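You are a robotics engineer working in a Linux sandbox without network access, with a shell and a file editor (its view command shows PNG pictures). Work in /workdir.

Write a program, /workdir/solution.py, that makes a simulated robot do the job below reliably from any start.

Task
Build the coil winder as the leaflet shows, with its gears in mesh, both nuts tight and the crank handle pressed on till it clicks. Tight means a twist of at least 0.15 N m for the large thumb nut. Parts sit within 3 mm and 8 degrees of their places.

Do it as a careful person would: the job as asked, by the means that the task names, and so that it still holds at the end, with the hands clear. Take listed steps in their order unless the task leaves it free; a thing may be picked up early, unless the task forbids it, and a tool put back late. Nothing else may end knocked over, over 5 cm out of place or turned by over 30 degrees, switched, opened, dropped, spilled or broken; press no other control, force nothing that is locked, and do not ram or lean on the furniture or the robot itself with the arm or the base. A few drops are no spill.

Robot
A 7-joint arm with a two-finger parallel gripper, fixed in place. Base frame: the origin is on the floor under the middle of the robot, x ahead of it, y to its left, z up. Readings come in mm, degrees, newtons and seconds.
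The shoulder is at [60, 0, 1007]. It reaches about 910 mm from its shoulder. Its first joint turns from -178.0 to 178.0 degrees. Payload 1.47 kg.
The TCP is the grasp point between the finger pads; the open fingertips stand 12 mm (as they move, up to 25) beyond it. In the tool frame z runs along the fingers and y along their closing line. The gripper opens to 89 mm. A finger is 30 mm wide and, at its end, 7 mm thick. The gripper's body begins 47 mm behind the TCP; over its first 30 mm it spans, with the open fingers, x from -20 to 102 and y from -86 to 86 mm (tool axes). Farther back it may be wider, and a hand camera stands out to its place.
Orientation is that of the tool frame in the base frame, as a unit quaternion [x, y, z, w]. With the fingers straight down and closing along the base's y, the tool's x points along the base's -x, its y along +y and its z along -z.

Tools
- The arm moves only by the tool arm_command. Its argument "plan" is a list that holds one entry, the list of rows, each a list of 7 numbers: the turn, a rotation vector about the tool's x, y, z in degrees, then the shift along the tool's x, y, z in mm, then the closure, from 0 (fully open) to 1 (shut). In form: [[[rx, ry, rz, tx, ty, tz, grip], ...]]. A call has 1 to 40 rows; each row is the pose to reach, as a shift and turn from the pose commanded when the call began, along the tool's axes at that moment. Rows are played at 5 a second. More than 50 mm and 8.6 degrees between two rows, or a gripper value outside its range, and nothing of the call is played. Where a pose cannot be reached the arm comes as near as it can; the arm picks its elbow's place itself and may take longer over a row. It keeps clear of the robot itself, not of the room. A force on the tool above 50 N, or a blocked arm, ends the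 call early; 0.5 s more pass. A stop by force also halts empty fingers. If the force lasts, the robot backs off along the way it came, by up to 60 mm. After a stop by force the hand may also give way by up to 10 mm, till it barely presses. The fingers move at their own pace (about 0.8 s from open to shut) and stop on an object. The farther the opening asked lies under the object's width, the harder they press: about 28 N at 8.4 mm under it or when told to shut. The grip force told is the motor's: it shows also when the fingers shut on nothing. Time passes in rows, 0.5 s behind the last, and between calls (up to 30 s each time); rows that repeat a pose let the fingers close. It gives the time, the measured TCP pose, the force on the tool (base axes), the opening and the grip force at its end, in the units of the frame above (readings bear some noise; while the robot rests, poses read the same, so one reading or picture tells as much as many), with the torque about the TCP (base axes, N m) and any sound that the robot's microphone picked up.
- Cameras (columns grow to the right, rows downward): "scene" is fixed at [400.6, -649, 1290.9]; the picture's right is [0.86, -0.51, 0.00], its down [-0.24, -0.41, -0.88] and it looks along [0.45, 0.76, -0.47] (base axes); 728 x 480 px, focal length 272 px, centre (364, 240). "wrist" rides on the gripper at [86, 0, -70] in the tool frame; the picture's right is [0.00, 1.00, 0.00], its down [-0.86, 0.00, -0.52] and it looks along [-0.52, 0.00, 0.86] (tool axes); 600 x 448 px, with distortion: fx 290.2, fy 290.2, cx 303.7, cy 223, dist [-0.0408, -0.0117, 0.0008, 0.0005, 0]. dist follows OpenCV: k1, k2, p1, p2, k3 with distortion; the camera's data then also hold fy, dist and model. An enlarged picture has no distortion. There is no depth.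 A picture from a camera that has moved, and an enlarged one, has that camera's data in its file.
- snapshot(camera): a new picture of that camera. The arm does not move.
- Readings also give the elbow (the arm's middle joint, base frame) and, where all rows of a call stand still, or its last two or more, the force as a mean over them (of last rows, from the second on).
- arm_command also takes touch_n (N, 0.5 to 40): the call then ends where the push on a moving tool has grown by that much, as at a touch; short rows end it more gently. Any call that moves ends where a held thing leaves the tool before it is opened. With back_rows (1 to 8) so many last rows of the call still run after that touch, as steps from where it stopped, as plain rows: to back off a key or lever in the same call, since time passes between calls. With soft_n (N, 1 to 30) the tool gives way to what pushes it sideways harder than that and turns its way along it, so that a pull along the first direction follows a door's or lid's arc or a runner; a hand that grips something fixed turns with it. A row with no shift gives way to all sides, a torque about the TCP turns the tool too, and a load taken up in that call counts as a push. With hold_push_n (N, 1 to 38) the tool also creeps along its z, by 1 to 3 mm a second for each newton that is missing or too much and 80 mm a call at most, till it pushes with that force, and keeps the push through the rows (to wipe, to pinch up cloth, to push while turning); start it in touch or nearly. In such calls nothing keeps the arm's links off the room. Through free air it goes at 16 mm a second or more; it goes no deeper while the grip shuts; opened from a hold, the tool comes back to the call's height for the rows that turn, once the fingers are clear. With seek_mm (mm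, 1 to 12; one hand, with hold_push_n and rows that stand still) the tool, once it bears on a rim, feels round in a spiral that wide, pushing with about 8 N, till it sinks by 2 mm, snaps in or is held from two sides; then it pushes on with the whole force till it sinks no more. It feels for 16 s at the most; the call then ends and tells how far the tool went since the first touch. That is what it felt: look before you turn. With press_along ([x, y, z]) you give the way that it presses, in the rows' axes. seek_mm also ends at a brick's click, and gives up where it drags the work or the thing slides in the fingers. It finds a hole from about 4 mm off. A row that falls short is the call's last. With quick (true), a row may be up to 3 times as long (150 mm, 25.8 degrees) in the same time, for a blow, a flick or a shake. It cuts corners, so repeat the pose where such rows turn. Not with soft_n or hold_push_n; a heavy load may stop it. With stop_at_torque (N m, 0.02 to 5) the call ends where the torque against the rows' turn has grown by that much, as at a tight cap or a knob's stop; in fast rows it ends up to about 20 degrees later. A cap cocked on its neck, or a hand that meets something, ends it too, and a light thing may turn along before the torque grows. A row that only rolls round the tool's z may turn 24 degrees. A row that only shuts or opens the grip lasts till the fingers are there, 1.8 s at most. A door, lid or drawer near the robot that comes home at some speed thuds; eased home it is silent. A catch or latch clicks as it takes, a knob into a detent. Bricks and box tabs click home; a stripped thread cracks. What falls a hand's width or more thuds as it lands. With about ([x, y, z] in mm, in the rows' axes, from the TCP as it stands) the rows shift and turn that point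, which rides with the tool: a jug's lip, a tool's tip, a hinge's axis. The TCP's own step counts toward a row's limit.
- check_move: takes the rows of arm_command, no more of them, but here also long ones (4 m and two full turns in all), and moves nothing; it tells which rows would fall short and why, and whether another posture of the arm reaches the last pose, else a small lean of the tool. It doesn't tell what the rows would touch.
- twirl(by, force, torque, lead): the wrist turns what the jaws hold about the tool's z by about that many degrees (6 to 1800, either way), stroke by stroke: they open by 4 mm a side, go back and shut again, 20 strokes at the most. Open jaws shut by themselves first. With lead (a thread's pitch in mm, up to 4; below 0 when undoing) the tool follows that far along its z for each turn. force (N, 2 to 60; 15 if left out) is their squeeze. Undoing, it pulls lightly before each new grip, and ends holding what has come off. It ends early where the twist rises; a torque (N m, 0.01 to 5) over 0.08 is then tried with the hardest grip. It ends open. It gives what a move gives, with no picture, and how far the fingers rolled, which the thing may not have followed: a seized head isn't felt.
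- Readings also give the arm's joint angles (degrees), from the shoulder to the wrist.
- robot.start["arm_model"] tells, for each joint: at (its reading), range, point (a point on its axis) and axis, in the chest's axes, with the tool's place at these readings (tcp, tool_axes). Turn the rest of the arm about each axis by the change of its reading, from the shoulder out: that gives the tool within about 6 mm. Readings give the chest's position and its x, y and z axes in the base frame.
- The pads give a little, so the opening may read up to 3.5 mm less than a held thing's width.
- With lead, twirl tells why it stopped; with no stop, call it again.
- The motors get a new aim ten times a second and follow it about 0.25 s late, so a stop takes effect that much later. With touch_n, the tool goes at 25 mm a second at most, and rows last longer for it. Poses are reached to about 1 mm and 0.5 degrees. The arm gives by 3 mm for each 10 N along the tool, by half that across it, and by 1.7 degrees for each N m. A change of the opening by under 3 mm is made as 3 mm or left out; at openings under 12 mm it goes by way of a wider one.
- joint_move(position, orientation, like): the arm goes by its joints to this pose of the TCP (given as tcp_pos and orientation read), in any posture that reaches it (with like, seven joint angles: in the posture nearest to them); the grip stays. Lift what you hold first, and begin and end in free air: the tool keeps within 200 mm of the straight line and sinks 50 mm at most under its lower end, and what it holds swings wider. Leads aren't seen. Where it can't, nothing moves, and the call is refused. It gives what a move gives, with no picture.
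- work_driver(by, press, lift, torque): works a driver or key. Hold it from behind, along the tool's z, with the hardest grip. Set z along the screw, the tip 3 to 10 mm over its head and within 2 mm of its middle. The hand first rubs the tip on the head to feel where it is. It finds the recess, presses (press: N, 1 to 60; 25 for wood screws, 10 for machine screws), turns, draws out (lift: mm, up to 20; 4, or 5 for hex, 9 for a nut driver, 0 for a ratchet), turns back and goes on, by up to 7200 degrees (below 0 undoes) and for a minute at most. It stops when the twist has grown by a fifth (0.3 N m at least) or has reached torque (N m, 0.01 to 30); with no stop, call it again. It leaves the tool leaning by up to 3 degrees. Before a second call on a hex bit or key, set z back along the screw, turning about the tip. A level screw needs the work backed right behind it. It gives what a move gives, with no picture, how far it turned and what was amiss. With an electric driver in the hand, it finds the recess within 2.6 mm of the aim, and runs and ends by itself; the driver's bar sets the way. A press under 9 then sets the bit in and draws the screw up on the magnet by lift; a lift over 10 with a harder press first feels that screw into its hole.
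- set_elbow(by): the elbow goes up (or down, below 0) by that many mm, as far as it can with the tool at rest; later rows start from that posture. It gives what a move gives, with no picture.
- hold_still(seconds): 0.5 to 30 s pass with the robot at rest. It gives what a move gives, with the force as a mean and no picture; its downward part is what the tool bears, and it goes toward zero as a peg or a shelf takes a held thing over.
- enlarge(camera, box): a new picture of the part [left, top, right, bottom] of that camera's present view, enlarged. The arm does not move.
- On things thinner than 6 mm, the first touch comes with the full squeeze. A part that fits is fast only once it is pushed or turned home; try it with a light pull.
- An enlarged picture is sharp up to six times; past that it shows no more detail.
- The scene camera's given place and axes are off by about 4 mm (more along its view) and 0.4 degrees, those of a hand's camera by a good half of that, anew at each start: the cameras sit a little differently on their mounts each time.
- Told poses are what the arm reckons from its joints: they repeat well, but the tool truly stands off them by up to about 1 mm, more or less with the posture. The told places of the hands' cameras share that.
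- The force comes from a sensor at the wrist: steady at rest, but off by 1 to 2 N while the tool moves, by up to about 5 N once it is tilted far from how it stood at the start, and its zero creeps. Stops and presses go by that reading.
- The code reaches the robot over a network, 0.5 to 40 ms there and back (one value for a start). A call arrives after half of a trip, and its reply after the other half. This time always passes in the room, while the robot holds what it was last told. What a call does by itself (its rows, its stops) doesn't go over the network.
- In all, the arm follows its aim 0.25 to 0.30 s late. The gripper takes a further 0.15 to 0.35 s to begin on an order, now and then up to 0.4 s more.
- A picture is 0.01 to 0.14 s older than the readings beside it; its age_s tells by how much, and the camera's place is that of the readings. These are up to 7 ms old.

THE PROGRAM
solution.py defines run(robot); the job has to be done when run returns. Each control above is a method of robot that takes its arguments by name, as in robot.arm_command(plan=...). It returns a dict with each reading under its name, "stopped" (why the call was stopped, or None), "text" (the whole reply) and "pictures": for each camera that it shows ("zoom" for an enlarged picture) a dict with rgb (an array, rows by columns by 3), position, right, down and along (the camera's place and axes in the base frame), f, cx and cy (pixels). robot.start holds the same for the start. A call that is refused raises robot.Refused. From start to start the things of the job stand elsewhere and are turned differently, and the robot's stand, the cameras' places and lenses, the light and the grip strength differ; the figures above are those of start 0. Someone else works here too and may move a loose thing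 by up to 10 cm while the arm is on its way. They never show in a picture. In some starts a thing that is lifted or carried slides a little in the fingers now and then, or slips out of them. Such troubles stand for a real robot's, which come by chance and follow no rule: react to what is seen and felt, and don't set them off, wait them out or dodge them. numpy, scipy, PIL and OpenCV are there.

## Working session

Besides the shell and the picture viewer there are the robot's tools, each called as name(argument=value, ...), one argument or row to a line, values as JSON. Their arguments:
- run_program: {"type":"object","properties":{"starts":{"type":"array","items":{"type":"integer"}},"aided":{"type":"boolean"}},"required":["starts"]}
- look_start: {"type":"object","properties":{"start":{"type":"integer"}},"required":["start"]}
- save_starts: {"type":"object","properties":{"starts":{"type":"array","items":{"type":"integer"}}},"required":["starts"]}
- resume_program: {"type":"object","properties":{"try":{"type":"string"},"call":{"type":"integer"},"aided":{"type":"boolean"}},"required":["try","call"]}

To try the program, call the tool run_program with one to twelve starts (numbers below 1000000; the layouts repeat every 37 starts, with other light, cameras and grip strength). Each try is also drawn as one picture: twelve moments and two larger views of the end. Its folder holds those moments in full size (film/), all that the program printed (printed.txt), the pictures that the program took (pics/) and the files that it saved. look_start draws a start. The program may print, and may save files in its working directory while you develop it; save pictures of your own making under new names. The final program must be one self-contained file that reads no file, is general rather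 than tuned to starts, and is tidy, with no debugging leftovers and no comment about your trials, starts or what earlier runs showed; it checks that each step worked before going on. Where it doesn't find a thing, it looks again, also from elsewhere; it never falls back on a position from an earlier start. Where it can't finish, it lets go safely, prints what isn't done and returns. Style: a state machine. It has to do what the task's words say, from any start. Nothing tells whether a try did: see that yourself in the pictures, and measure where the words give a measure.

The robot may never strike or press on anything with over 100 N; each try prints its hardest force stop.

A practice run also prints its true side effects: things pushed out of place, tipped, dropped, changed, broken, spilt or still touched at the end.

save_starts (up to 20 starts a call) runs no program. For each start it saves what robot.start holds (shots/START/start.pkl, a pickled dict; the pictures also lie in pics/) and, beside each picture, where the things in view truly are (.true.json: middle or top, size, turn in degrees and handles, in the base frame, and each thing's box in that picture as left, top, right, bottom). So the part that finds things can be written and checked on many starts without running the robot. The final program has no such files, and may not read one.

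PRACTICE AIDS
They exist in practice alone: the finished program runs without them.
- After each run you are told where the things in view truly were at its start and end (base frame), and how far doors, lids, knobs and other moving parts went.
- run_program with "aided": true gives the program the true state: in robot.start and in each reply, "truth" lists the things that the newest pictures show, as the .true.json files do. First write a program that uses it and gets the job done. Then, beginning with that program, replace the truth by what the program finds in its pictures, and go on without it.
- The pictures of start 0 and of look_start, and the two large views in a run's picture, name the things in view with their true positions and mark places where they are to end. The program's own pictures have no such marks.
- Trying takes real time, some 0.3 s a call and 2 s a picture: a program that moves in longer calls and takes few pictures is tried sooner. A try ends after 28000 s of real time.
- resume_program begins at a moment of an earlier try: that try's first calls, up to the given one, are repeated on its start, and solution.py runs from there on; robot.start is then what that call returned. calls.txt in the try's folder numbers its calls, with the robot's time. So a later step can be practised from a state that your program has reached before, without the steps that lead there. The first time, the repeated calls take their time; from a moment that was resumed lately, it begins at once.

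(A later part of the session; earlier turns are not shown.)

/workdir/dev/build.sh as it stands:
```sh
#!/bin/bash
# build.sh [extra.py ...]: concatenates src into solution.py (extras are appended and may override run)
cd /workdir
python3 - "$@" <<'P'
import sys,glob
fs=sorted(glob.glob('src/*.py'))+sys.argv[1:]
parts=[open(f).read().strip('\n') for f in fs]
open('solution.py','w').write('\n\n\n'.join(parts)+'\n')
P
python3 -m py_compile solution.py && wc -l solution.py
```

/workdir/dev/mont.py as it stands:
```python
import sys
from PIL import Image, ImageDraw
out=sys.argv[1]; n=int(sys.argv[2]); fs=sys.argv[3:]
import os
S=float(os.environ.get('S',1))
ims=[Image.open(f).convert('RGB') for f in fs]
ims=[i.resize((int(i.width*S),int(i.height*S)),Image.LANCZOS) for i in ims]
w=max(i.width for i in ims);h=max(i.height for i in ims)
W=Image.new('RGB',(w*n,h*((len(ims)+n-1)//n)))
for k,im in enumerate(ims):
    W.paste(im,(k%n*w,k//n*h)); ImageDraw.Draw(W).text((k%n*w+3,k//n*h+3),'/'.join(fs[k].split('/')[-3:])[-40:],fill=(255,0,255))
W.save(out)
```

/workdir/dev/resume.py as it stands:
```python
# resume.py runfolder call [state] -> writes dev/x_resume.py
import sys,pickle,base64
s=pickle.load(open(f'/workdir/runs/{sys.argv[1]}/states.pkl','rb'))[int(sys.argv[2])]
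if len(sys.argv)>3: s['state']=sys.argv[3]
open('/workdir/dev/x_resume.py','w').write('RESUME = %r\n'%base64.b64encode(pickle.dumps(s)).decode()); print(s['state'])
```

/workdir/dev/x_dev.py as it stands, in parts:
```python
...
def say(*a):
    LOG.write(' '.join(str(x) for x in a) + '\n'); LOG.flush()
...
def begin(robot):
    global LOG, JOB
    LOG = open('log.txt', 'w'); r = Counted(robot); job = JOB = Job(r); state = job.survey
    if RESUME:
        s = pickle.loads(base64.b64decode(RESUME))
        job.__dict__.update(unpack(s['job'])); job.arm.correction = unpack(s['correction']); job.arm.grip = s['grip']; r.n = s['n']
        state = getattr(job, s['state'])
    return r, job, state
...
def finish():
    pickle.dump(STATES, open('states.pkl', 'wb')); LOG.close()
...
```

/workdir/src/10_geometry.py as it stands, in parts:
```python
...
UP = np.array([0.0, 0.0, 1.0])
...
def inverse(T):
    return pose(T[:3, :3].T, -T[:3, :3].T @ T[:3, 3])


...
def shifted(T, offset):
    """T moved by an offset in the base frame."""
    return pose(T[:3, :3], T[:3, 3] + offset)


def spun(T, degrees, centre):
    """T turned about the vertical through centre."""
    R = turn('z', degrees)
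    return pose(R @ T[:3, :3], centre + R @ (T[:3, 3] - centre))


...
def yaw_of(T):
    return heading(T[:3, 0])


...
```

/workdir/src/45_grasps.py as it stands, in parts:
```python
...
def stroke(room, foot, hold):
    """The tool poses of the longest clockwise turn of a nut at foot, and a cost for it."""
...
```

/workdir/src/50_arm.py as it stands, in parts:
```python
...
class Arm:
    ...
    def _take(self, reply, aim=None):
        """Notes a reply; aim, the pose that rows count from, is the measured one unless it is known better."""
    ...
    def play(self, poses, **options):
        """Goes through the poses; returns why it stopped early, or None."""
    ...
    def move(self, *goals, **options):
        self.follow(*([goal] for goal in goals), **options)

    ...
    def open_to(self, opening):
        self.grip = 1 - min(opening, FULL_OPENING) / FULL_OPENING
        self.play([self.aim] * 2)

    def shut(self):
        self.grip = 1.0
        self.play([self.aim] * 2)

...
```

```bash
cd /workdir && grep -v '^  #.*{} rows' runs/018_start7/log.txt | grep -v 'quick\|TEXT gripper_force: [0-9.]*$' | cut -c1-200
```

```text
== call 202 t=0 screw the nut at the orange end
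  #203  {'touch_n': 4} rows=10 t=303.9 p=[518.3, 362.6, 808.7] F=[-0.7, -0.1, -0.2] M=[0.0, -0.07, -0.01] w=22.8 q=[37, 36, 2, 93, -4, 56, -22] stopped in row 5: the force on the tool changed by as mu
left 5.173802691470314
  #204  {'stop_at_torque': 0.08} rows=22 t=309.2 p=[517.8, 361.0, 808.6] F=[-1.0, 2.9, 2.0] M=[-0.04, 0.03, 0.02] w=22.8 q=[59, 33, -25, 104, 24, 44, 118] 
  #208  {'stop_at_torque': 0.08} rows=37 t=323.6 p=[517.7, 360.3, 803.9] F=[0.4, 4.4, 0.2] M=[-0.01, -0.01, 0.02] w=22.8 q=[59, 33, -25, 104, 24, 44, 118] 
  #212  {'stop_at_torque': 0.08} rows=37 t=333.6 p=[517.6, 364.1, 803.9] F=[-0.1, 1.0, 0.1] M=[0.02, -0.03, -0.02] w=22.8 q=[33, 36, 9, 95, -11, 54, -46] stopped in row 13: the torque grew by the amou
  #216  {'stop_at_torque': 0.25} rows=29 t=345.0 p=[516.4, 363.2, 804.4] F=[0.7, 2.9, -0.2] M=[-0.06, -0.01, 0.02] w=22.5 q=[25, 34, 18, 100, -19, 49, -86] 
  #218  {'stop_at_torque': 0.08} rows=32 t=353.2 p=[517.6, 360.1, 804.1] F=[0.1, 3.7, 0.0] M=[-0.07, 0.01, 0.02] w=22.5 q=[57, 32, -22, 104, 22, 43, 120] 
  #222  {'stop_at_torque': 0.08} rows=37 t=367.2 p=[517.4, 360.3, 804.2] F=[-0.1, 3.3, 2.5] M=[-0.03, 0.01, 0.01] w=22.5 q=[57, 32, -22, 104, 22, 43, 119] 
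  #226  {'stop_at_torque': 0.08} rows=37 t=381.9 p=[517.6, 360.2, 803.8] F=[-0.5, 1.9, 0.6] M=[0.0, -0.05, -0.02] w=22.5 q=[58, 33, -23, 104, 23, 44, 119] stopped in row 37: the torque grew by the amo
  #230  {'stop_at_torque': 0.24} rows=29 t=394.6 p=[516.7, 363.1, 804.3] F=[-0.3, -0.2, 0.0] M=[0.02, -0.05, 0.01] w=22.5 q=[25, 34, 18, 100, -20, 49, -86] 
  #232  {'stop_at_torque': 0.08} rows=32 t=403.3 p=[517.6, 360.1, 803.8] F=[0.3, 3.8, -0.1] M=[-0.07, 0.05, 0.02] w=22.5 q=[56, 32, -22, 104, 22, 43, 119] 
  #236  {'stop_at_torque': 0.08} rows=37 t=415.1 p=[518.4, 363.7, 804.0] F=[-0.6, 1.1, -0.1] M=[0.1, -0.03, -0.03] w=22.5 q=[34, 36, 7, 94, -8, 55, -32] stopped in row 16: the torque grew by the amoun
  #240  {'stop_at_torque': 0.22999999999999998} rows=29 t=426.3 p=[516.7, 362.9, 804.8] F=[0.0, 0.0, 0.2] M=[0.03, 0.0, 0.02] w=22.8 q=[24, 34, 18, 100, -20, 49, -85] 
  #242  {'stop_at_torque': 0.08} rows=32 t=434.9 p=[517.7, 360.3, 804.5] F=[-0.5, 2.9, 2.7] M=[0.03, -0.01, 0.02] w=22.8 q=[56, 32, -21, 104, 21, 44, 120] 
  #246  {'stop_at_torque': 0.08} rows=37 t=449.2 p=[519.7, 360.4, 803.7] F=[1.0, 2.7, 0.5] M=[-0.13, 0.09, -0.09] w=22.5 q=[44, 34, -8, 97, 12, 51, 59] stopped in row 30: the torque grew by the amount
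  #250  {'stop_at_torque': 0.26} rows=29 t=460.1 p=[515.8, 362.3, 804.0] F=[-0.1, -0.2, 0.1] M=[0.17, -0.09, -0.02] w=22.5 q=[18, 34, 24, 102, -24, 47, -106] stopped in row 11: the torque grew by the 
== call 250 t=460.1 release the nut at the orange end
== call 252 t=463.0 check the nut at the orange end
 fit001 check q=0.68 n=161 d=[ 0.7  -0.11 -1.33  0.    0.    0.  ] at=[518.44 361.37 772.71] yaw=63.2 tilt=0.0
== call 254 t=463.0 next_step the nut at the orange end
== call 254 t=463.0 locate the nut at the yellow end
 fit002 fit_standing q=0.77 n=160 d=[-1.09  0.18 -0.54  0.    0.    0.  ] at=[454.34  73.1  729.46] yaw=0.0 tilt=0.0
== call 257 t=471.8 pick the nut at the yellow end
  #259  {'touch_n': 6} rows=14 t=476.8 p=[454.7, 73.3, 758.0] F=[-0.2, 0.1, -0.2] M=[-0.02, -0.05, 0.0] w=37.2 q=[7, 12, 3, 143, -2, 25, 12] 
 fit003 pick q=0.80 n=161 d=[-0.06  0.02  0.08 -0.   -0.   -0.  ] at=[454.29  73.12 729.55] yaw=-0.0 tilt=0.0
 fit004 fit_held q=0.80 n=112 d=[-0.27 -0.09 -0.29 -0.44 -0.01  0.  ] at=[454.3   72.98 794.57] yaw=0.0 tilt=0.4
== call 265 t=482.6 aim the nut at the yellow end
 fit005 fit_held q=0.74 n=112 d=[ 0.13 -0.02 -0.11  0.05 -0.19 -0.  ] at=[557.36 150.56 801.59] yaw=158.0 tilt=0.3
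 fit006 measure_place q=1.00 n=24 d=[ 0.19 -0.4   0.02 -0.    0.    0.  ] at=[507.72 274.03 730.04] yaw=-96.8 tilt=0.0
 fit007 fit_held q=0.74 n=112 d=[-0.08  0.02  0.08 -0.    0.    0.  ] at=[496.94 186.15 787.1 ] yaw=163.2 tilt=0.4
== call 272 t=494.7 screw the nut at the yellow end
  #273  {'touch_n': 4} rows=9 t=496.3 p=[497.0, 186.6, 807.3] F=[0.5, 0.5, -2.2] M=[-0.01, 0.0, -0.02] w=22.8 q=[1, 17, 22, 126, -10, 39, -133] stopped in row 5: the force on the tool changed by as mu
left 4.755454149904608
  #274  {'stop_at_torque': 0.08} rows=37 t=507.1 p=[496.7, 186.9, 806.8] F=[-0.2, 2.2, -0.9] M=[0.08, 0.17, 0.0] w=22.8 q=[38, 16, -15, 127, 5, 38, 131] 
  #278  {'stop_at_torque': 0.08} rows=37 t=514.9 p=[497.5, 186.1, 803.9] F=[-0.2, -0.9, -0.3] M=[-0.04, -0.01, 0.0] w=22.8 q=[2, 17, 21, 126, -10, 39, -114] stopped in row 5: the torque grew by the am
  #282  {'stop_at_torque': 0.25} rows=29 t=525.2 p=[496.8, 186.7, 803.7] F=[-0.1, -2.7, 0.0] M=[0.02, -0.01, 0.02] w=22.5 q=[5, 17, 18, 126, -8, 39, -94] 
  #284  {'stop_at_torque': 0.08} rows=32 t=536.3 p=[496.8, 186.6, 803.2] F=[-3.2, -1.9, 3.2] M=[-0.05, -0.03, 0.01] w=22.5 q=[38, 16, -15, 127, 6, 38, 131] 
  #288  {'stop_at_torque': 0.08} rows=37 t=551.0 p=[497.0, 187.2, 802.4] F=[-1.5, 1.3, 2.2] M=[0.02, 0.12, 0.02] w=22.5 q=[36, 16, -13, 127, 5, 37, 132] 
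  #292  {'stop_at_torque': 0.08} rows=37 t=558.3 p=[497.6, 186.4, 803.2] F=[-0.4, -0.6, 0.2] M=[-0.03, -0.08, 0.0] w=22.5 q=[-1, 18, 24, 126, -12, 39, -125] stopped in row 3: the torque grew by the am
  #296  {'stop_at_torque': 0.24} rows=29 t=568.4 p=[497.2, 186.3, 803.1] F=[0.0, -3.0, 0.0] M=[0.0, -0.02, 0.02] w=22.5 q=[4, 17, 19, 126, -9, 39, -94] 
  #298  {'stop_at_torque': 0.08} rows=32 t=577.9 p=[496.7, 187.0, 802.6] F=[-0.1, 0.2, -0.1] M=[-0.03, 0.01, 0.0] w=22.5 q=[37, 16, -14, 127, 5, 37, 132] 
  #302  {'stop_at_torque': 0.08} rows=37 t=592.3 p=[496.8, 186.8, 803.0] F=[-1.5, 2.6, 0.2] M=[-0.04, -0.08, 0.02] w=22.5 q=[35, 16, -12, 127, 5, 37, 132] 
  #306  {'stop_at_torque': 0.08} rows=37 t=606.6 p=[496.8, 186.5, 803.2] F=[-1.1, 0.2, 3.4] M=[-0.03, 0.01, 0.01] w=22.5 q=[37, 16, -14, 127, 6, 37, 131] 
  #310  {'stop_at_torque': 0.08} rows=37 t=616.9 p=[496.8, 185.7, 803.0] F=[-0.2, -0.8, 0.3] M=[0.02, -0.08, 0.0] w=22.5 q=[10, 16, 13, 127, -5, 38, -40] stopped in row 15: the torque grew by the amou
  #314  {'stop_at_torque': 0.24} rows=29 t=628.0 p=[497.2, 186.2, 803.9] F=[-1.1, -3.1, 0.2] M=[-0.01, -0.1, 0.02] w=22.5 q=[2, 17, 22, 126, -10, 39, -94] 
  #316  {'stop_at_torque': 0.08} rows=32 t=637.1 p=[496.8, 187.1, 802.9] F=[-1.3, -0.7, 2.8] M=[0.01, -0.02, 0.02] w=22.5 q=[36, 16, -12, 127, 4, 38, 132] 
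  #320  {'stop_at_torque': 0.08} rows=37 t=652.3 p=[496.7, 186.5, 802.4] F=[-0.4, 1.0, -0.1] M=[-0.02, 0.0, 0.17] w=22.5 q=[34, 16, -11, 127, 4, 37, 132] 
  #324  {'stop_at_torque': 0.08} rows=37 t=666.6 p=[496.5, 187.0, 802.4] F=[-3.1, -0.3, 1.1] M=[0.05, 0.07, 0.1] w=22.5 q=[36, 16, -12, 127, 4, 37, 132] 
  #328  {'stop_at_torque': 0.08} rows=37 t=674.7 p=[497.3, 186.5, 804.0] F=[0.0, 0.2, 0.2] M=[-0.12, -0.02, -0.19] w=22.8 q=[-1, 17, 24, 126, -11, 39, -108] stopped in row 4: the torque grew by the am
  #332  {'stop_at_torque': 0.21} rows=29 t=679.5 p=[496.8, 186.7, 803.4] F=[-0.8, -0.5, 0.6] M=[0.0, -0.09, -0.14] w=22.5 q=[-4, 18, 27, 126, -13, 40, -125] stopped in row 3: the torque grew by the am
== call 332 t=679.5 release the nut at the yellow end
== call 334 t=682.3 check the nut at the yellow end
 fit008 check q=0.77 n=160 d=[-0.25 -0.62 -1.06  0.   -0.   -0.  ] at=[497.11 185.93 772.98] yaw=163.2 tilt=0.0
== call 335 t=682.3 next_step the nut at the yellow end
== call 335 t=682.3 locate the wheel on the orange gear
 fit009 fit_turned q=0.83 n=278 d=[ 0.16  0.06  0.07  0.   -0.    0.22] at=[342.98 273.48 730.07] yaw=12.2 tilt=0.0
== call 338 t=691.5 pick the wheel on the orange gear
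  #340  {'touch_n': 6} rows=14 t=696.9 p=[343.1, 273.5, 753.5] F=[0.0, 0.0, 0.0] M=[0.0, -0.01, 0.0] w=72.5 q=[16, 13, 26, 144, -14, 24, 52] 
 fit010 pick q=0.81 n=267 d=[ 0.06 -0.35 -0.22  0.   -0.   -0.09] at=[343.04 273.13 729.85] yaw=12.1 tilt=0.0
 fit011 fit_held q=0.82 n=250 d=[-0.06 -0.11 -0.44 -0.31 -0.25  0.37] at=[342.94 272.96 794.51] yaw=12.5 tilt=0.2
== call 346 t=702.6 aim the wheel on the orange gear
 fit012 fit_held q=0.81 n=250 d=[-0.01 -0.02 -0.04 -0.17 -0.01  0.16] at=[483.88 264.13 802.65] yaw=82.9 tilt=0.1
 fit013 fit_turned q=0.95 n=183 d=[-0.11  0.34  0.26  0.    0.   -0.16] at=[511.54 311.93 743.3 ] yaw=83.0 tilt=0.0
 fit014 fit_held q=0.84 n=250 d=[-0.03 -0.01 -0.01  0.03  0.05 -0.06] at=[511.22 311.07 793.91] yaw=82.9 tilt=0.2
== call 352 t=709.9 insert the wheel on the orange gear
  #353  {'touch_n': 5} rows=11 t=712.6 p=[511.5, 312.1, 799.9] F=[-1.0, -0.7, 3.4] M=[-0.02, 0.02, -0.01] w=57.2 q=[9, 31, 28, 109, -20, 46, -24] 
left [ 0.07  0.39 -0.03]
== call 353 t=712.6 release the wheel on the orange gear
== call 355 t=715.5 check the wheel on the orange gear
 fit015 check q=0.87 n=239 d=[ 0.03  0.24  0.13 -0.    0.    0.17] at=[511.56 312.17 775.92] yaw=83.2 tilt=0.0
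== call 356 t=715.5 next_step the wheel on the orange gear
== call 356 t=715.5 locate the bobbin on the yellow gear
 fit016 fit_turned q=0.72 n=196 d=[-0.03  0.    0.12 -0.   -0.    3.46] at=[ 482.69 -116.2   730.12] yaw=3.5 tilt=0.0
 fit017 fit_turned q=0.90 n=197 d=[-0.08  0.04  0.03 -0.   -0.   -9.29] at=[ 482.64 -116.17  730.03] yaw=20.7 tilt=0.0
== call 359 t=721.8 pick the bobbin on the yellow gear
  #361  {'touch_n': 6} rows=13 t=727.5 p=[483.3, -116.7, 756.1] F=[-0.7, 0.4, -0.1] M=[-0.07, -0.11, -0.01] w=52.0 q=[-19, 17, 4, 135, -2, 28, -5] 
 fit018 pick q=0.90 n=222 d=[-0.13 -0.01 -0.1  -0.   -0.   -0.89] at=[ 482.51 -116.17  729.93] yaw=19.8 tilt=0.0
 fit019 fit_held q=0.88 n=179 d=[-0.05 -0.1  -0.21 -0.05 -0.13 -0.27] at=[ 481.91 -116.47  794.84] yaw=19.6 tilt=0.1
== call 367 t=733.4 aim the bobbin on the yellow gear
 fit020 fit_held q=0.84 n=182 d=[ 0.02 -0.   -0.19 -0.06 -0.08 -7.27] at=[502.72 165.43 815.86] yaw=106.5 tilt=0.4
 fit021 fit_turned q=0.84 n=141 d=[-0.12 -0.06  0.21  0.    0.    0.41] at=[502.37 235.55 755.51] yaw=52.7 tilt=0.0
 fit022 fit_turned q=0.54 n=140 d=[-0.12 -0.05  0.12  0.    0.    0.67] at=[502.37 235.55 755.41] yaw=99.5 tilt=0.0
 fit023 fit_held q=0.83 n=179 d=[-0.03  0.12  0.05  0.14  0.02 -0.33] at=[502.16 235.77 793.66] yaw=112.3 tilt=0.2
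== call 374 t=742.7 insert the bobbin on the yellow gear
  #375  {'touch_n': 5} rows=11 t=745.5 p=[502.8, 236.7, 802.5] F=[-1.9, -0.8, 4.0] M=[0.0, -0.03, 0.0] w=36.8 q=[2, 22, 27, 120, -16, 41, -52] 
left [ 0.53  0.57 -0.23]
== call 375 t=745.5 release the bobbin on the yellow gear
== call 377 t=749.0 check the bobbin on the yellow gear
 fit024 check q=0.91 n=206 d=[ 0.12  0.45 -0.18  0.    0.    0.13] at=[502.49 235.99 775.83] yaw=112.9 tilt=0.0
== call 378 t=749.0 next_step the bobbin on the yellow gear
== call 378 t=749.0 locate the handle on the wheel
 fit025 fit_standing q=0.19 n=139 d=[-0.01 -0.03  0.12  0.    0.    0.  ] at=[410.4  268.91 730.12] yaw=0.0 tilt=0.0
 fit026 fit_lying q=0.52 n=136 d=[-1.   -0.44 -1.13 -0.7  -1.6  -1.38] at=[411.58 281.54 737.01] yaw=-62.8 tilt=88.3
 fit027 fit_lying q=0.26 n=150 d=[-0.21  0.15 -0.09  2.3  -0.85 -2.44] at=[404.03 256.46 738.76] yaw=66.8 tilt=89.0
== call 381 t=753.0 pick the handle on the wheel
  #383  {'touch_n': 6} rows=13 t=761.3 p=[401.5, 251.9, 756.5] F=[2.2, 2.5, 1.0] M=[-0.32, 0.21, 0.15] w=30.8 q=[14, 18, 6, 150, 122, 50, -169] 
 fit028 pick q=0.38 n=147 d=[ 1.27  0.17  0.93 -0.    0.    0.  ] at=[412.84 281.71 737.94] yaw=-62.8 tilt=88.3
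 fit029 fit_held q=0.56 n=131 d=[ 0.59  0.81 -0.36 -0.33 -0.34 -0.  ] at=[411.36 283.05 802.7 ] yaw=-59.6 tilt=88.2
== call 388 t=765.6 set_down the handle on the wheel
SETBACK the arm stopped on its way: stopped in row 25: the held thing left the tool; the commanded pose is now the measured one
```

View /workdir/runs/018_start7/film.png

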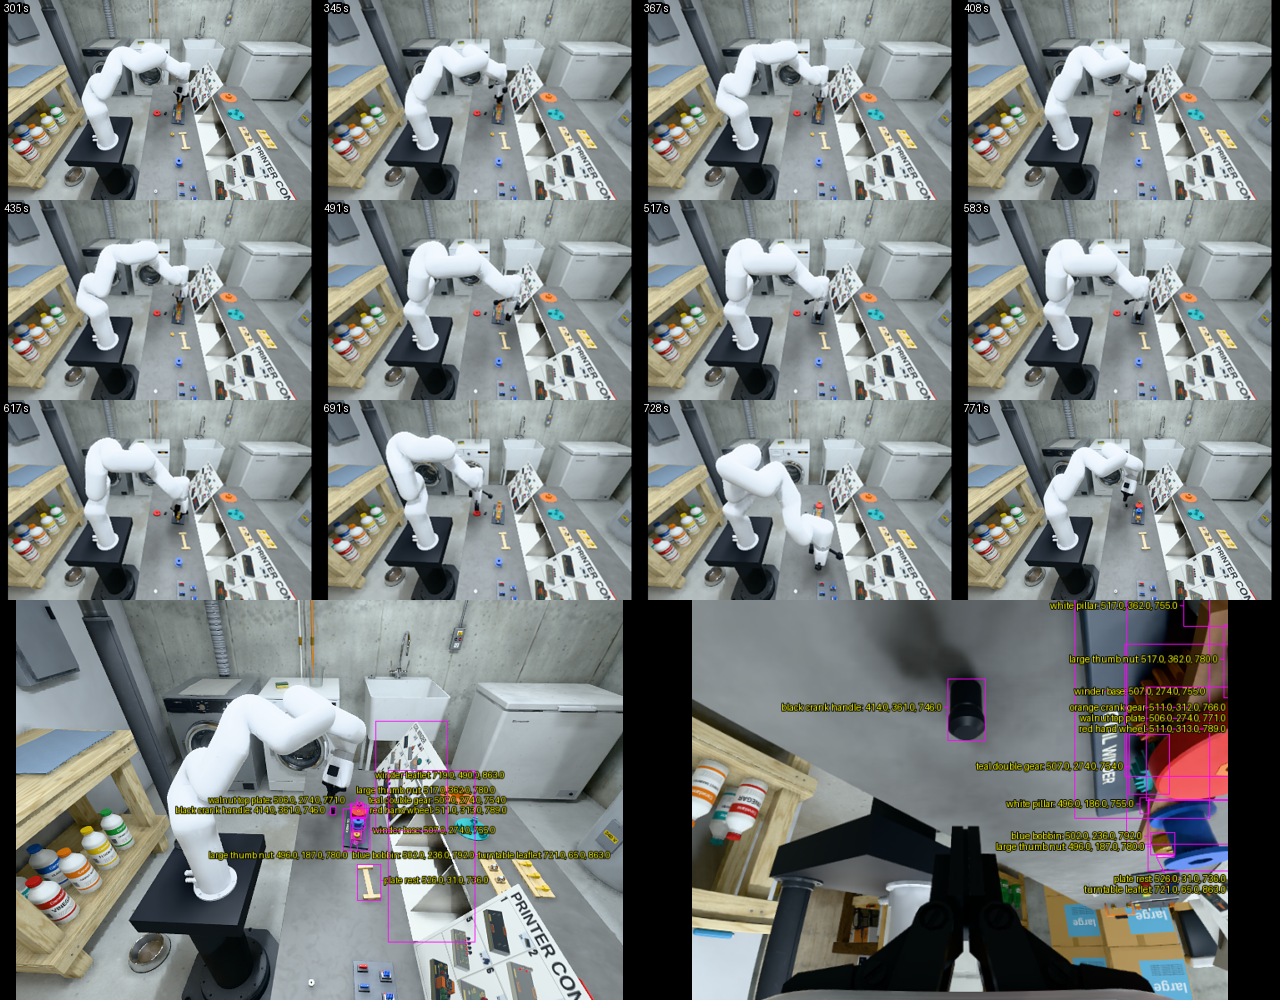

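```bash
cd /workdir && grep '^  #\(24[4-9]\|25[0-2]\|31[6-9]\|32[0-9]\|33[0-4]\|38[2-9]\|39\)' runs/018_start7/log.txt | cut -c1-200; S=1 python3 dev/mont.py /tmp/m.png 3 runs/018_start7/fit026* runs/018_start7/fit028* runs/018_start7/fit029*
```

```text
  #244  {'quick': True} rows=15 t=440.7 p=[516.6, 361.8, 804.4] F=[0.3, 0.2, 0.0] M=[-0.02, 0.02, -0.01] w=31.5 q=[17, 34, 26, 103, -26, 45, -117] 
  #245  {} rows=2 t=442.0 p=[515.8, 362.2, 804.1] F=[-0.6, 1.2, 0.5] M=[0.04, 0.02, 0.01] w=22.8 q=[17, 34, 26, 103, -26, 45, -117] 
  #246  {'stop_at_torque': 0.08} rows=37 t=449.2 p=[519.7, 360.4, 803.7] F=[1.0, 2.7, 0.5] M=[-0.13, 0.09, -0.09] w=22.5 q=[44, 34, -8, 97, 12, 51, 59] stopped in row 30: the torque grew by the amount
  #247  {} rows=2 t=450.6 p=[519.7, 360.4, 803.7] F=[0.0, 0.5, 0.1] M=[-0.07, -0.01, 0.0] w=32.5 q=[44, 34, -8, 97, 12, 51, 59] 
  #248  {'quick': True} rows=12 t=453.5 p=[515.7, 361.9, 804.0] F=[0.0, 0.2, 0.1] M=[-0.03, -0.01, 0.0] w=32.5 q=[16, 34, 27, 103, -26, 46, -117] 
  #249  {} rows=2 t=455.0 p=[515.7, 362.1, 804.0] F=[0.4, 0.6, 0.2] M=[-0.06, 0.01, -0.02] w=22.5 q=[16, 34, 27, 103, -26, 46, -117] 
  #250  {'stop_at_torque': 0.26} rows=29 t=460.1 p=[515.8, 362.3, 804.0] F=[-0.1, -0.2, 0.1] M=[0.17, -0.09, -0.02] w=22.5 q=[18, 34, 24, 102, -24, 47, -106] stopped in row 11: the torque grew by the 
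  #251  {} rows=2 t=461.4 p=[515.8, 362.3, 804.0] F=[-0.1, -0.1, 0.1] M=[0.02, -0.02, 0.0] w=32.5 q=[18, 34, 24, 102, -24, 47, -106] 
  #252  {} rows=5 t=463.0 p=[515.4, 363.0, 848.8] F=[0.0, 0.1, -0.1] M=[-0.01, -0.01, 0.0] w=32.5 q=[17, 30, 26, 101, -22, 52, -108] 
  #316  {'stop_at_torque': 0.08} rows=32 t=637.1 p=[496.8, 187.1, 802.9] F=[-1.3, -0.7, 2.8] M=[0.01, -0.02, 0.02] w=22.5 q=[36, 16, -12, 127, 4, 38, 132] 
  #317  {} rows=2 t=638.5 p=[496.9, 187.0, 802.1] F=[-0.1, 0.1, 0.1] M=[-0.03, -0.02, 0.0] w=32.5 q=[35, 16, -12, 127, 4, 37, 132] 
  #318  {'quick': True} rows=15 t=642.0 p=[497.3, 187.2, 803.0] F=[0.1, 0.0, -0.1] M=[0.0, 0.01, 0.0] w=32.5 q=[-4, 18, 28, 126, -14, 39, -125] 
  #319  {} rows=2 t=643.5 p=[497.2, 186.7, 803.1] F=[-0.8, -1.9, 0.6] M=[-0.02, 0.01, -0.01] w=22.5 q=[-4, 18, 28, 126, -14, 40, -125] 
  #320  {'stop_at_torque': 0.08} rows=37 t=652.3 p=[496.7, 186.5, 802.4] F=[-0.4, 1.0, -0.1] M=[-0.02, 0.0, 0.17] w=22.5 q=[34, 16, -11, 127, 4, 37, 132] 
  #321  {} rows=2 t=653.6 p=[496.7, 186.5, 802.4] F=[-0.5, 0.0, 0.1] M=[0.0, -0.07, 0.0] w=32.5 q=[34, 16, -11, 127, 4, 37, 132] 
  #322  {'quick': True} rows=15 t=657.1 p=[497.1, 186.7, 803.0] F=[-0.1, -0.3, 0.1] M=[0.03, -0.02, -0.01] w=32.5 q=[-3, 18, 26, 126, -13, 39, -126] 
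  #323  {} rows=2 t=658.7 p=[497.0, 186.6, 803.1] F=[-0.1, -0.4, 0.2] M=[-0.05, 0.07, 0.11] w=22.5 q=[-3, 18, 26, 126, -12, 39, -126] 
  #324  {'stop_at_torque': 0.08} rows=37 t=666.6 p=[496.5, 187.0, 802.4] F=[-3.1, -0.3, 1.1] M=[0.05, 0.07, 0.1] w=22.5 q=[36, 16, -12, 127, 4, 37, 132] 
  #325  {} rows=2 t=668.0 p=[497.0, 186.9, 802.7] F=[-0.4, 0.0, 0.2] M=[0.0, -0.06, -0.01] w=32.5 q=[36, 16, -12, 127, 4, 37, 132] 
  #326  {'quick': True} rows=15 t=671.5 p=[497.5, 186.3, 804.4] F=[-0.5, 0.1, -0.1] M=[-0.02, -0.08, -0.01] w=32.5 q=[-4, 18, 27, 126, -13, 40, -126] 
  #327  {} rows=2 t=673.0 p=[497.7, 186.6, 804.5] F=[-0.5, 0.4, 0.3] M=[-0.13, -0.01, 0.05] w=22.5 q=[-4, 18, 27, 126, -13, 40, -126] 
  #328  {'stop_at_torque': 0.08} rows=37 t=674.7 p=[497.3, 186.5, 804.0] F=[0.0, 0.2, 0.2] M=[-0.12, -0.02, -0.19] w=22.8 q=[-1, 17, 24, 126, -11, 39, -108] stopped in row 4: the torque grew by the am
  #329  {} rows=2 t=676.0 p=[497.3, 186.6, 804.0] F=[0.0, 0.4, 0.2] M=[-0.07, 0.0, -0.01] w=32.0 q=[-1, 17, 24, 126, -12, 39, -109] 
  #330  {'quick': True} rows=3 t=677.2 p=[496.8, 186.9, 803.4] F=[-0.4, 0.3, 0.1] M=[-0.06, -0.07, -0.01] w=32.0 q=[-4, 18, 27, 126, -13, 40, -126] 
  #331  {} rows=2 t=678.5 p=[496.8, 186.8, 803.4] F=[-1.1, -0.7, 0.9] M=[-0.13, -0.05, 0.02] w=22.0 q=[-4, 18, 27, 126, -13, 40, -126] 
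  #332  {'stop_at_torque': 0.21} rows=29 t=679.5 p=[496.8, 186.7, 803.4] F=[-0.8, -0.5, 0.6] M=[0.0, -0.09, -0.14] w=22.5 q=[-4, 18, 27, 126, -13, 40, -125] stopped in row 3: the torque grew by the am
  #333  {} rows=2 t=680.8 p=[496.8, 186.7, 803.4] F=[-0.3, 0.2, 0.2] M=[-0.04, -0.06, -0.01] w=32.5 q=[-4, 18, 27, 126, -13, 40, -125] 
  #334  {} rows=5 t=682.3 p=[496.4, 187.0, 848.6] F=[-0.2, 0.1, -0.1] M=[-0.03, -0.03, -0.01] w=32.5 q=[-5, 12, 29, 124, -9, 46, -129] 
  #382  {} rows=19 t=758.2 p=[401.9, 251.6, 822.0] F=[1.9, 2.3, 1.0] M=[-0.31, 0.2, 0.12] w=30.8 q=[14, 3, 7, 154, 115, 44, -155] 
  #383  {'touch_n': 6} rows=13 t=761.3 p=[401.5, 251.9, 756.5] F=[2.2, 2.5, 1.0] M=[-0.32, 0.21, 0.15] w=30.8 q=[14, 18, 6, 150, 122, 50, -169] 
  #384  {} rows=2 t=762.3 p=[401.2, 252.0, 756.7] F=[2.1, 2.3, 1.0] M=[-0.31, 0.21, 0.15] w=30.8 q=[14, 18, 6, 150, 122, 50, -169] 
  #386  {} rows=2 t=763.7 p=[401.2, 252.0, 756.7] F=[2.0, 2.4, 1.0] M=[-0.32, 0.2, 0.14] w=18.0 q=[14, 18, 6, 150, 122, 50, -169] 
  #387  {} rows=7 t=765.6 p=[400.4, 252.3, 822.3] F=[1.9, 2.2, 1.3] M=[-0.34, 0.2, 0.12] w=18.0 q=[14, 3, 7, 154, 115, 45, -156] 
  #389  {} rows=25 t=771.2 p=[403.6, 344.2, 827.8] F=[-0.2, -0.8, -1.0] M=[0.05, 0.01, -0.02] w=0.0 q=[31, 39, 22, 88, -16, 87, 0] stopped in row 25: the held thing left the tool; the commanded pose i
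```

```bash
cd /workdir && python3 dev/resume.py 018_start7 272 && cat > dev/x_exp.py <<'P'
def nut_yaw(r):
    t = r.snapshot(camera='wrist')['truth']
    t = t['things'] if isinstance(t, dict) else t
    return [(x['centre'], x.get('turn_deg', x.get('turn'))) for x in t if 'nut' in x['name'] and x['centre'][1] < 250] , [x.get('turn_deg', x.get('turn')) for x in t if 'winder base' in x['name']]
def run(robot):
    r, job, state = begin(robot); arm = job.arm
    try:
        foot = job.seat[:3, 3]
        tools = stroke(job.room, foot, inverse(job.held))[0]
        def still(n=3):
            say('  still', [arm._take(r._r.hold_still(seconds=0.5), arm.aim)['wrist_torque'][2] for _ in range(n)], 'hand yaw %.1f' % yaw_of(arm.tool), nut_yaw(r))
        arm.grip = 1.0
        say(r.snapshot(camera='wrist')['truth'])
        still()
        for k in range(2):
            sinking = np.linspace(1, -0.2, len(tools))
            for a in range(0, len(tools), 10):
                st = arm.play([shifted(T, z * UP) for T, z in zip(tools[a:a + 10], sinking[a:])], stop_at_torque=0.15)
                still()
                if st: break
            for _ in range(8):
                arm.play([spun(arm.aim, -2.0, foot)] * 2); still(2)
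                if arm.twist > 0.25: break
            arm.open_to(32); still(1)
            reached = int(np.argmax([np.trace(T[:3, :3].T @ arm.tool[:3, :3]) for T in tools]))
            arm.play([shifted(T, UP) for T in [*tools[reached::-3], tools[0], tools[0]]], quick=True)
            still(1); arm.shut(); still()
    except Exception as e:
        say(traceback.format_exc())
    finish()
P
dev/build.sh dev/x_dev.py dev/x_resume.py dev/x_exp.py
```

```text
screw
1665 solution.py
```

resume_program(
  try="018_start7",
  call=319,
  aided=true,
)

```text
start 7: the program ran to its end; ended at 648 s after 6 calls; force stops 0; side effects: cw nut0 is still touched; picture: runs/019_start7/film.png
truly, at the start (base frame, mm): winder base middle [507.0, 275.0, 755.0], turned -97.0 degrees; orange crank gear middle [371.0, 387.0, 752.0], turned -103.0 degrees; teal double gear middle [462.0, 560.0, 741.0], turned -106.0 degrees; yellow spindle gear middle [474.0, 481.0, 746.0], turned 160.0 degrees; walnut top plate middle [526.0, 31.0, 745.0], turned -85.0 degrees; white pillar middle [537.0, 538.0, 743.0], turned 44.0 degrees; white pillar middle [565.0, 468.0, 743.0], turned -37.0 degrees; red hand wheel middle [343.0, 273.0, 743.0], turned 12.0 degrees; blue bobbin middle [482.0, -116.0, 746.0], turned 20.0 degrees; large thumb nut middle [455.0, 73.0, 737.0], turned 142.0 degrees; large thumb nut middle [367.0, 165.0, 737.0], turned -63.0 degrees; black crank handle middle [408.0, 269.0, 739.0], turned 71.0 degrees
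truly, at the end (base frame, mm): winder base middle [506.0, 273.0, 755.0], turned -97.0 degrees; orange crank gear middle [511.0, 311.0, 766.0], turned -97.0 degrees; teal double gear middle [506.0, 273.0, 754.0], turned -97.0 degrees; yellow spindle gear middle [501.0, 235.0, 772.0], turned 173.0 degrees; walnut top plate middle [506.0, 273.0, 771.0], turned 83.0 degrees; white pillar middle [495.0, 185.0, 755.0], turned -5.0 degrees; red hand wheel middle [343.0, 273.0, 743.0], turned 12.0 degrees; blue bobbin middle [482.0, -116.0, 746.0], turned 20.0 degrees; large thumb nut middle [496.0, 185.0, 781.0], turned 15.0 degrees; black crank handle middle [408.0, 269.0, 739.0], turned 71.0 degrees; plate rest middle [526.0, 31.0, 736.0], turned -85.0 degrees; turntable leaflet middle [721.0, 65.0, 863.0], turned 90.0 degrees; winder leaflet middle [719.0, 490.0, 863.0], turned -90.0 degrees; red fuse middle [489.0, -220.0, 747.0], turned -90.0 degrees; stepper driver middle [541.0, -234.0, 749.0], turned -90.0 degrees; skate bearing middle [930.0, 138.0, 751.0], turned 90.0 degrees
```

View /tmp/m.png

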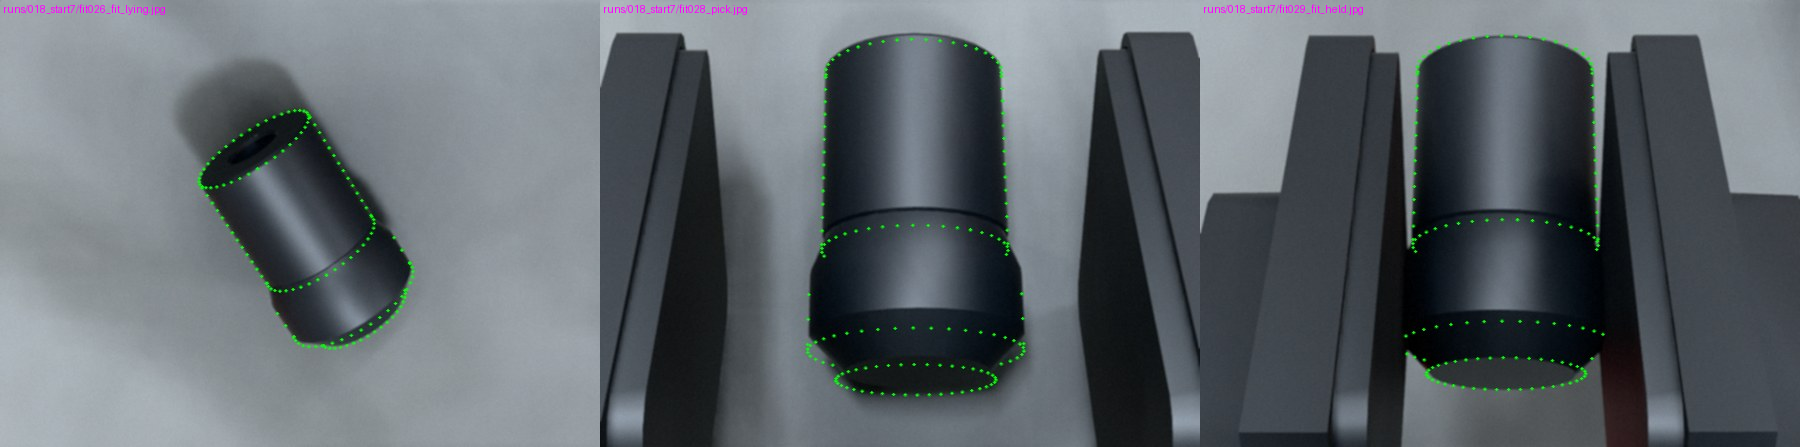

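```bash
cd /workdir && cut -c1-700 runs/019_start7/log.txt
```

```text
[{'name': 'winder base', 'centre': [506.0, 273.0, 755.0], 'size': [212.0, 90.0, 51.0], 'yaw': -97.0, 'tilt': 0, 'foot_top_z': [730.0, 781.0]}, {'name': 'orange crank gear', 'centre': [511.0, 311.0, 766.0], 'size': [56.0, 56.0, 44.0], 'yaw': -97.0, 'tilt': 0, 'foot_top_z': [744.0, 788.0]}, {'name': 'teal double gear', 'centre': [506.0, 273.0, 754.0], 'size': [56.0, 56.0, 22.0], 'yaw': -97.0, 'tilt': 0, 'foot_top_z': [743.0, 765.0]}, {'name': 'yellow spindle gear', 'centre': [501.0, 235.0, 772.0], 'size': [27.0, 27.0, 32.0], 'yaw': 173.0, 'tilt': 0, 'foot_top_z': [755.0, 788.0]}, {'name': 'walnut top plate', 'centre': [506.0, 273.0, 771.0], 'size': [204.0, 36.0, 6.0], 'yaw': 83.0, 'tilt': 0, '
  still [-0.01, -0.02, -0.02] hand yaw 69.1 ([([496.0, 185.0, 781.0], None)], [None])
Traceback (most recent call last):
  File "solution.py", line 1653, in run
    st = arm.play([shifted(T, z * UP) for T, z in zip(tools[a:a + 10], sinking[a:])], stop_at_torque=0.15)
  File "solution.py", line 1167, in play
    reply = self._take(self.robot.arm_command(plan=[self.rows(batch)], **options), batch[-1])
                       ~~~~~~~~~~~~~~~~~~~~~~^^^^^^^^^^^^^^^^^^^^^^^^^^^^^^^^^^^^
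  File "solution.py", line 1564, in g
    s.n += 1; r = f(**k); s.t = r.get('time_s', s.t); s.last = r
                  ~^^^^^
Refused: row 1 steps farther than a row can; nothing moved
```

```bash
cd /workdir && python3 - <<'P'
p='dev/x_exp.py'; s=open(p).read()
s=s.replace("x.get('turn_deg', x.get('turn'))","x['yaw']")
s=s.replace("""        say(r.snapshot(camera='wrist')['truth'])
""","""        arm.open_to(32); arm.move(shifted(tools[0], UP)); arm.shut()
""").replace("for k in range(2):","for k in range(4):")
open(p,'w').write(s)
P
dev/build.sh dev/x_dev.py dev/x_resume.py dev/x_exp.py
```

```text
1665 solution.py
```

resume_program(
  try="018_start7",
  call=319,
  aided=true,
)

```text
start 7: the program ran to its end; ended at 832 s after 219 calls; force stops 0; side effects: cw nut0 is still touched; picture: runs/020_start7/film.png
truly, at the start (base frame, mm): winder base middle [507.0, 275.0, 755.0], turned -97.0 degrees; orange crank gear middle [371.0, 387.0, 752.0], turned -103.0 degrees; teal double gear middle [462.0, 560.0, 741.0], turned -106.0 degrees; yellow spindle gear middle [474.0, 481.0, 746.0], turned 160.0 degrees; walnut top plate middle [526.0, 31.0, 745.0], turned -85.0 degrees; white pillar middle [537.0, 538.0, 743.0], turned 44.0 degrees; white pillar middle [565.0, 468.0, 743.0], turned -37.0 degrees; red hand wheel middle [343.0, 273.0, 743.0], turned 12.0 degrees; blue bobbin middle [482.0, -116.0, 746.0], turned 20.0 degrees; large thumb nut middle [455.0, 73.0, 737.0], turned 142.0 degrees; large thumb nut middle [367.0, 165.0, 737.0], turned -63.0 degrees; black crank handle middle [408.0, 269.0, 739.0], turned 71.0 degrees
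truly, at the end (base frame, mm): winder base middle [506.0, 273.0, 755.0], turned -97.0 degrees; orange crank gear middle [511.0, 311.0, 766.0], turned -97.0 degrees; teal double gear middle [506.0, 273.0, 754.0], turned -97.0 degrees; purple riser middle [502.0, 235.0, 750.0], turned -10.0 degrees; yellow spindle gear middle [502.0, 235.0, 772.0], turned 173.0 degrees; walnut top plate middle [506.0, 273.0, 771.0], turned 83.0 degrees; white pillar middle [495.0, 185.0, 755.0], turned -5.0 degrees; white pillar middle [517.0, 360.0, 755.0], turned -102.0 degrees; red hand wheel middle [343.0, 273.0, 743.0], turned 12.0 degrees; blue bobbin middle [482.0, -116.0, 746.0], turned 20.0 degrees; large thumb nut middle [496.0, 186.0, 780.0], turned -77.0 degrees; black crank handle middle [408.0, 269.0, 739.0], turned 71.0 degrees; plate rest middle [526.0, 31.0, 736.0], turned -85.0 degrees; turntable leaflet middle [721.0, 65.0, 863.0], turned 90.0 degrees; winder leaflet middle [719.0, 490.0, 863.0], turned -90.0 degrees; red fuse middle [489.0, -220.0, 747.0], turned -90.0 degrees
```

```bash
cd /workdir && grep 'still\|stopped\|Error' runs/020_start7/log.txt | sed 's/(\[(\[//; s/stopped in row/SIR/' | cut -c1-190
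```

```text
  still [-0.02, -0.02, -0.02] hand yaw 158.2 496.0, 185.0, 781.0], 15.0)], [-97.0])
  still [0.01, -0.01, 0.01] hand yaw 90.5 496.0, 186.0, 780.0], -53.0)], [-97.0])
  #279  {'stop_at_torque': 0.15} rows=10 t=663.0 p=[497.1, 188.2, 803.0] F=[-0.6, 0.3, 0.0] M=[-0.01, -0.05, -0.19] w=22.5 q=[94, 63, -83, 121, 69, 72, -92] SIR 3: the torque grew by the amo
  still [-0.13, -0.07, -0.04] hand yaw 71.8 496.0, 186.0, 780.0], -61.0)], [-97.0])
  still [0.06, 0.07] hand yaw 70.1 496.0, 186.0, 780.0], -63.0)], [-97.0])
  still [0.11, 0.07] hand yaw 67.8 496.0, 186.0, 780.0], -64.0)], [-97.0])
  still [0.14, 0.1] hand yaw 66.0 496.0, 186.0, 780.0], -65.0)], [-97.0])
  still [0.12, 0.07] hand yaw 64.1 496.0, 186.0, 780.0], -67.0)], [-97.0])
  still [0.14, 0.08] hand yaw 62.0 496.0, 185.0, 780.0], -68.0)], [-97.0])
  still [0.19, 0.13] hand yaw 59.9 496.0, 186.0, 780.0], -68.0)], [-97.0])
  still [0.14, 0.06] hand yaw 58.0 496.0, 185.0, 780.0], -69.0)], [-97.0])
  still [0.06, 0.08] hand yaw 56.1 496.0, 185.0, 780.0], -69.0)], [-97.0])
  still [-0.01] hand yaw 55.5 496.0, 185.0, 780.0], -69.0)], [-97.0])
  still [-0.01] hand yaw 157.8 496.0, 185.0, 780.0], -69.0)], [-97.0])
  still [0.1, -0.12, -0.01] hand yaw 157.8 496.0, 186.0, 780.0], -69.0)], [-97.0])
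  still [0.14, 0.12, 0.11] hand yaw 91.0 496.0, 186.0, 780.0], -71.0)], [-97.0])
  #305  {'stop_at_torque': 0.15} rows=10 t=707.3 p=[496.5, 187.9, 803.1] F=[-1.3, 0.8, -0.4] M=[-0.02, -0.02, 0.07] w=22.5 q=[94, 60, -82, 121, 67, 70, -110] SIR 2: the torque grew by the am
  still [0.11, 0.11, 0.11] hand yaw 90.2 496.0, 186.0, 780.0], -71.0)], [-97.0])
  still [0.13, 0.07] hand yaw 88.3 496.0, 186.0, 780.0], -71.0)], [-97.0])
  still [0.08, 0.06] hand yaw 86.4 496.0, 186.0, 780.0], -71.0)], [-97.0])
  still [0.08, 0.08] hand yaw 84.5 496.0, 186.0, 780.0], -72.0)], [-97.0])
  still [0.11, 0.08] hand yaw 82.3 496.0, 186.0, 780.0], -72.0)], [-97.0])
  still [0.07, -0.03] hand yaw 80.0 496.0, 186.0, 780.0], -72.0)], [-97.0])
  still [0.12, 0.03] hand yaw 78.1 496.0, 186.0, 780.0], -72.0)], [-97.0])
  still [0.06, 0.01] hand yaw 76.1 496.0, 186.0, 780.0], -72.0)], [-97.0])
  still [0.07, 0.05] hand yaw 74.2 496.0, 185.0, 780.0], -72.0)], [-97.0])
  still [-0.01] hand yaw 74.2 496.0, 185.0, 780.0], -72.0)], [-97.0])
  still [-0.01] hand yaw 158.1 496.0, 185.0, 780.0], -72.0)], [-97.0])
  still [-0.03, -0.05, -0.06] hand yaw 158.0 496.0, 186.0, 780.0], -72.0)], [-97.0])
  still [0.09, 0.1, 0.09] hand yaw 90.8 496.0, 186.0, 780.0], -73.0)], [-97.0])
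  #331  {'stop_at_torque': 0.15} rows=10 t=750.9 p=[496.4, 187.2, 803.5] F=[-2.2, 0.8, 0.3] M=[-0.09, -0.11, -0.05] w=22.5 q=[94, 60, -82, 121, 67, 70, -109] SIR 2: the torque grew by the am
  still [0.02, 0.04, 0.09] hand yaw 88.9 496.0, 186.0, 780.0], -73.0)], [-97.0])
  still [0.17, 0.1] hand yaw 87.0 496.0, 186.0, 780.0], -73.0)], [-97.0])
  still [0.13, 0.07] hand yaw 84.9 496.0, 186.0, 780.0], -73.0)], [-97.0])
  still [0.12, 0.1] hand yaw 82.8 496.0, 186.0, 780.0], -74.0)], [-97.0])
  still [0.12, 0.07] hand yaw 80.9 496.0, 186.0, 780.0], -74.0)], [-97.0])
  still [0.11, 0.1] hand yaw 78.9 496.0, 186.0, 780.0], -74.0)], [-97.0])
  still [0.11, 0.08] hand yaw 76.8 496.0, 186.0, 780.0], -74.0)], [-97.0])
  still [0.08, 0.05] hand yaw 74.8 496.0, 186.0, 780.0], -74.0)], [-97.0])
  still [0.03, 0.0] hand yaw 72.8 496.0, 186.0, 780.0], -74.0)], [-97.0])
  still [-0.01] hand yaw 72.6 496.0, 186.0, 780.0], -74.0)], [-97.0])
  still [0.0] hand yaw 158.0 496.0, 186.0, 780.0], -74.0)], [-97.0])
  still [-0.05, 0.05, 0.02] hand yaw 158.0 496.0, 186.0, 780.0], -74.0)], [-97.0])
  still [0.13, 0.02, 0.01] hand yaw 90.6 496.0, 186.0, 780.0], -75.0)], [-97.0])
  #357  {'stop_at_torque': 0.15} rows=10 t=794.6 p=[496.5, 187.7, 803.2] F=[-1.1, 0.4, 0.0] M=[-0.03, 0.01, -0.08] w=22.5 q=[94, 60, -82, 121, 67, 70, -110] SIR 2: the torque grew by the amo
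  still [-0.05, -0.01, -0.02] hand yaw 89.8 496.0, 186.0, 780.0], -75.0)], [-97.0])
  still [0.13, 0.07] hand yaw 88.1 496.0, 186.0, 780.0], -75.0)], [-97.0])
  still [0.14, 0.1] hand yaw 86.4 496.0, 186.0, 780.0], -75.0)], [-97.0])
  still [0.18, 0.1] hand yaw 84.3 496.0, 186.0, 780.0], -76.0)], [-97.0])
  still [0.12, 0.09] hand yaw 82.2 496.0, 186.0, 780.0], -76.0)], [-97.0])
  still [0.13, 0.13] hand yaw 80.3 496.0, 186.0, 780.0], -76.0)], [-97.0])
  still [0.12, 0.06] hand yaw 78.0 496.0, 186.0, 780.0], -76.0)], [-97.0])
  still [0.13, 0.05] hand yaw 75.8 496.0, 186.0, 780.0], -77.0)], [-97.0])
  still [0.11, 0.06] hand yaw 73.9 496.0, 186.0, 780.0], -77.0)], [-97.0])
  still [0.0] hand yaw 73.9 496.0, 186.0, 780.0], -77.0)], [-97.0])
  still [-0.01] hand yaw 158.1 496.0, 186.0, 780.0], -77.0)], [-97.0])
  still [-0.07, 0.07, -0.02] hand yaw 158.0 496.0, 186.0, 780.0], -77.0)], [-97.0])
```

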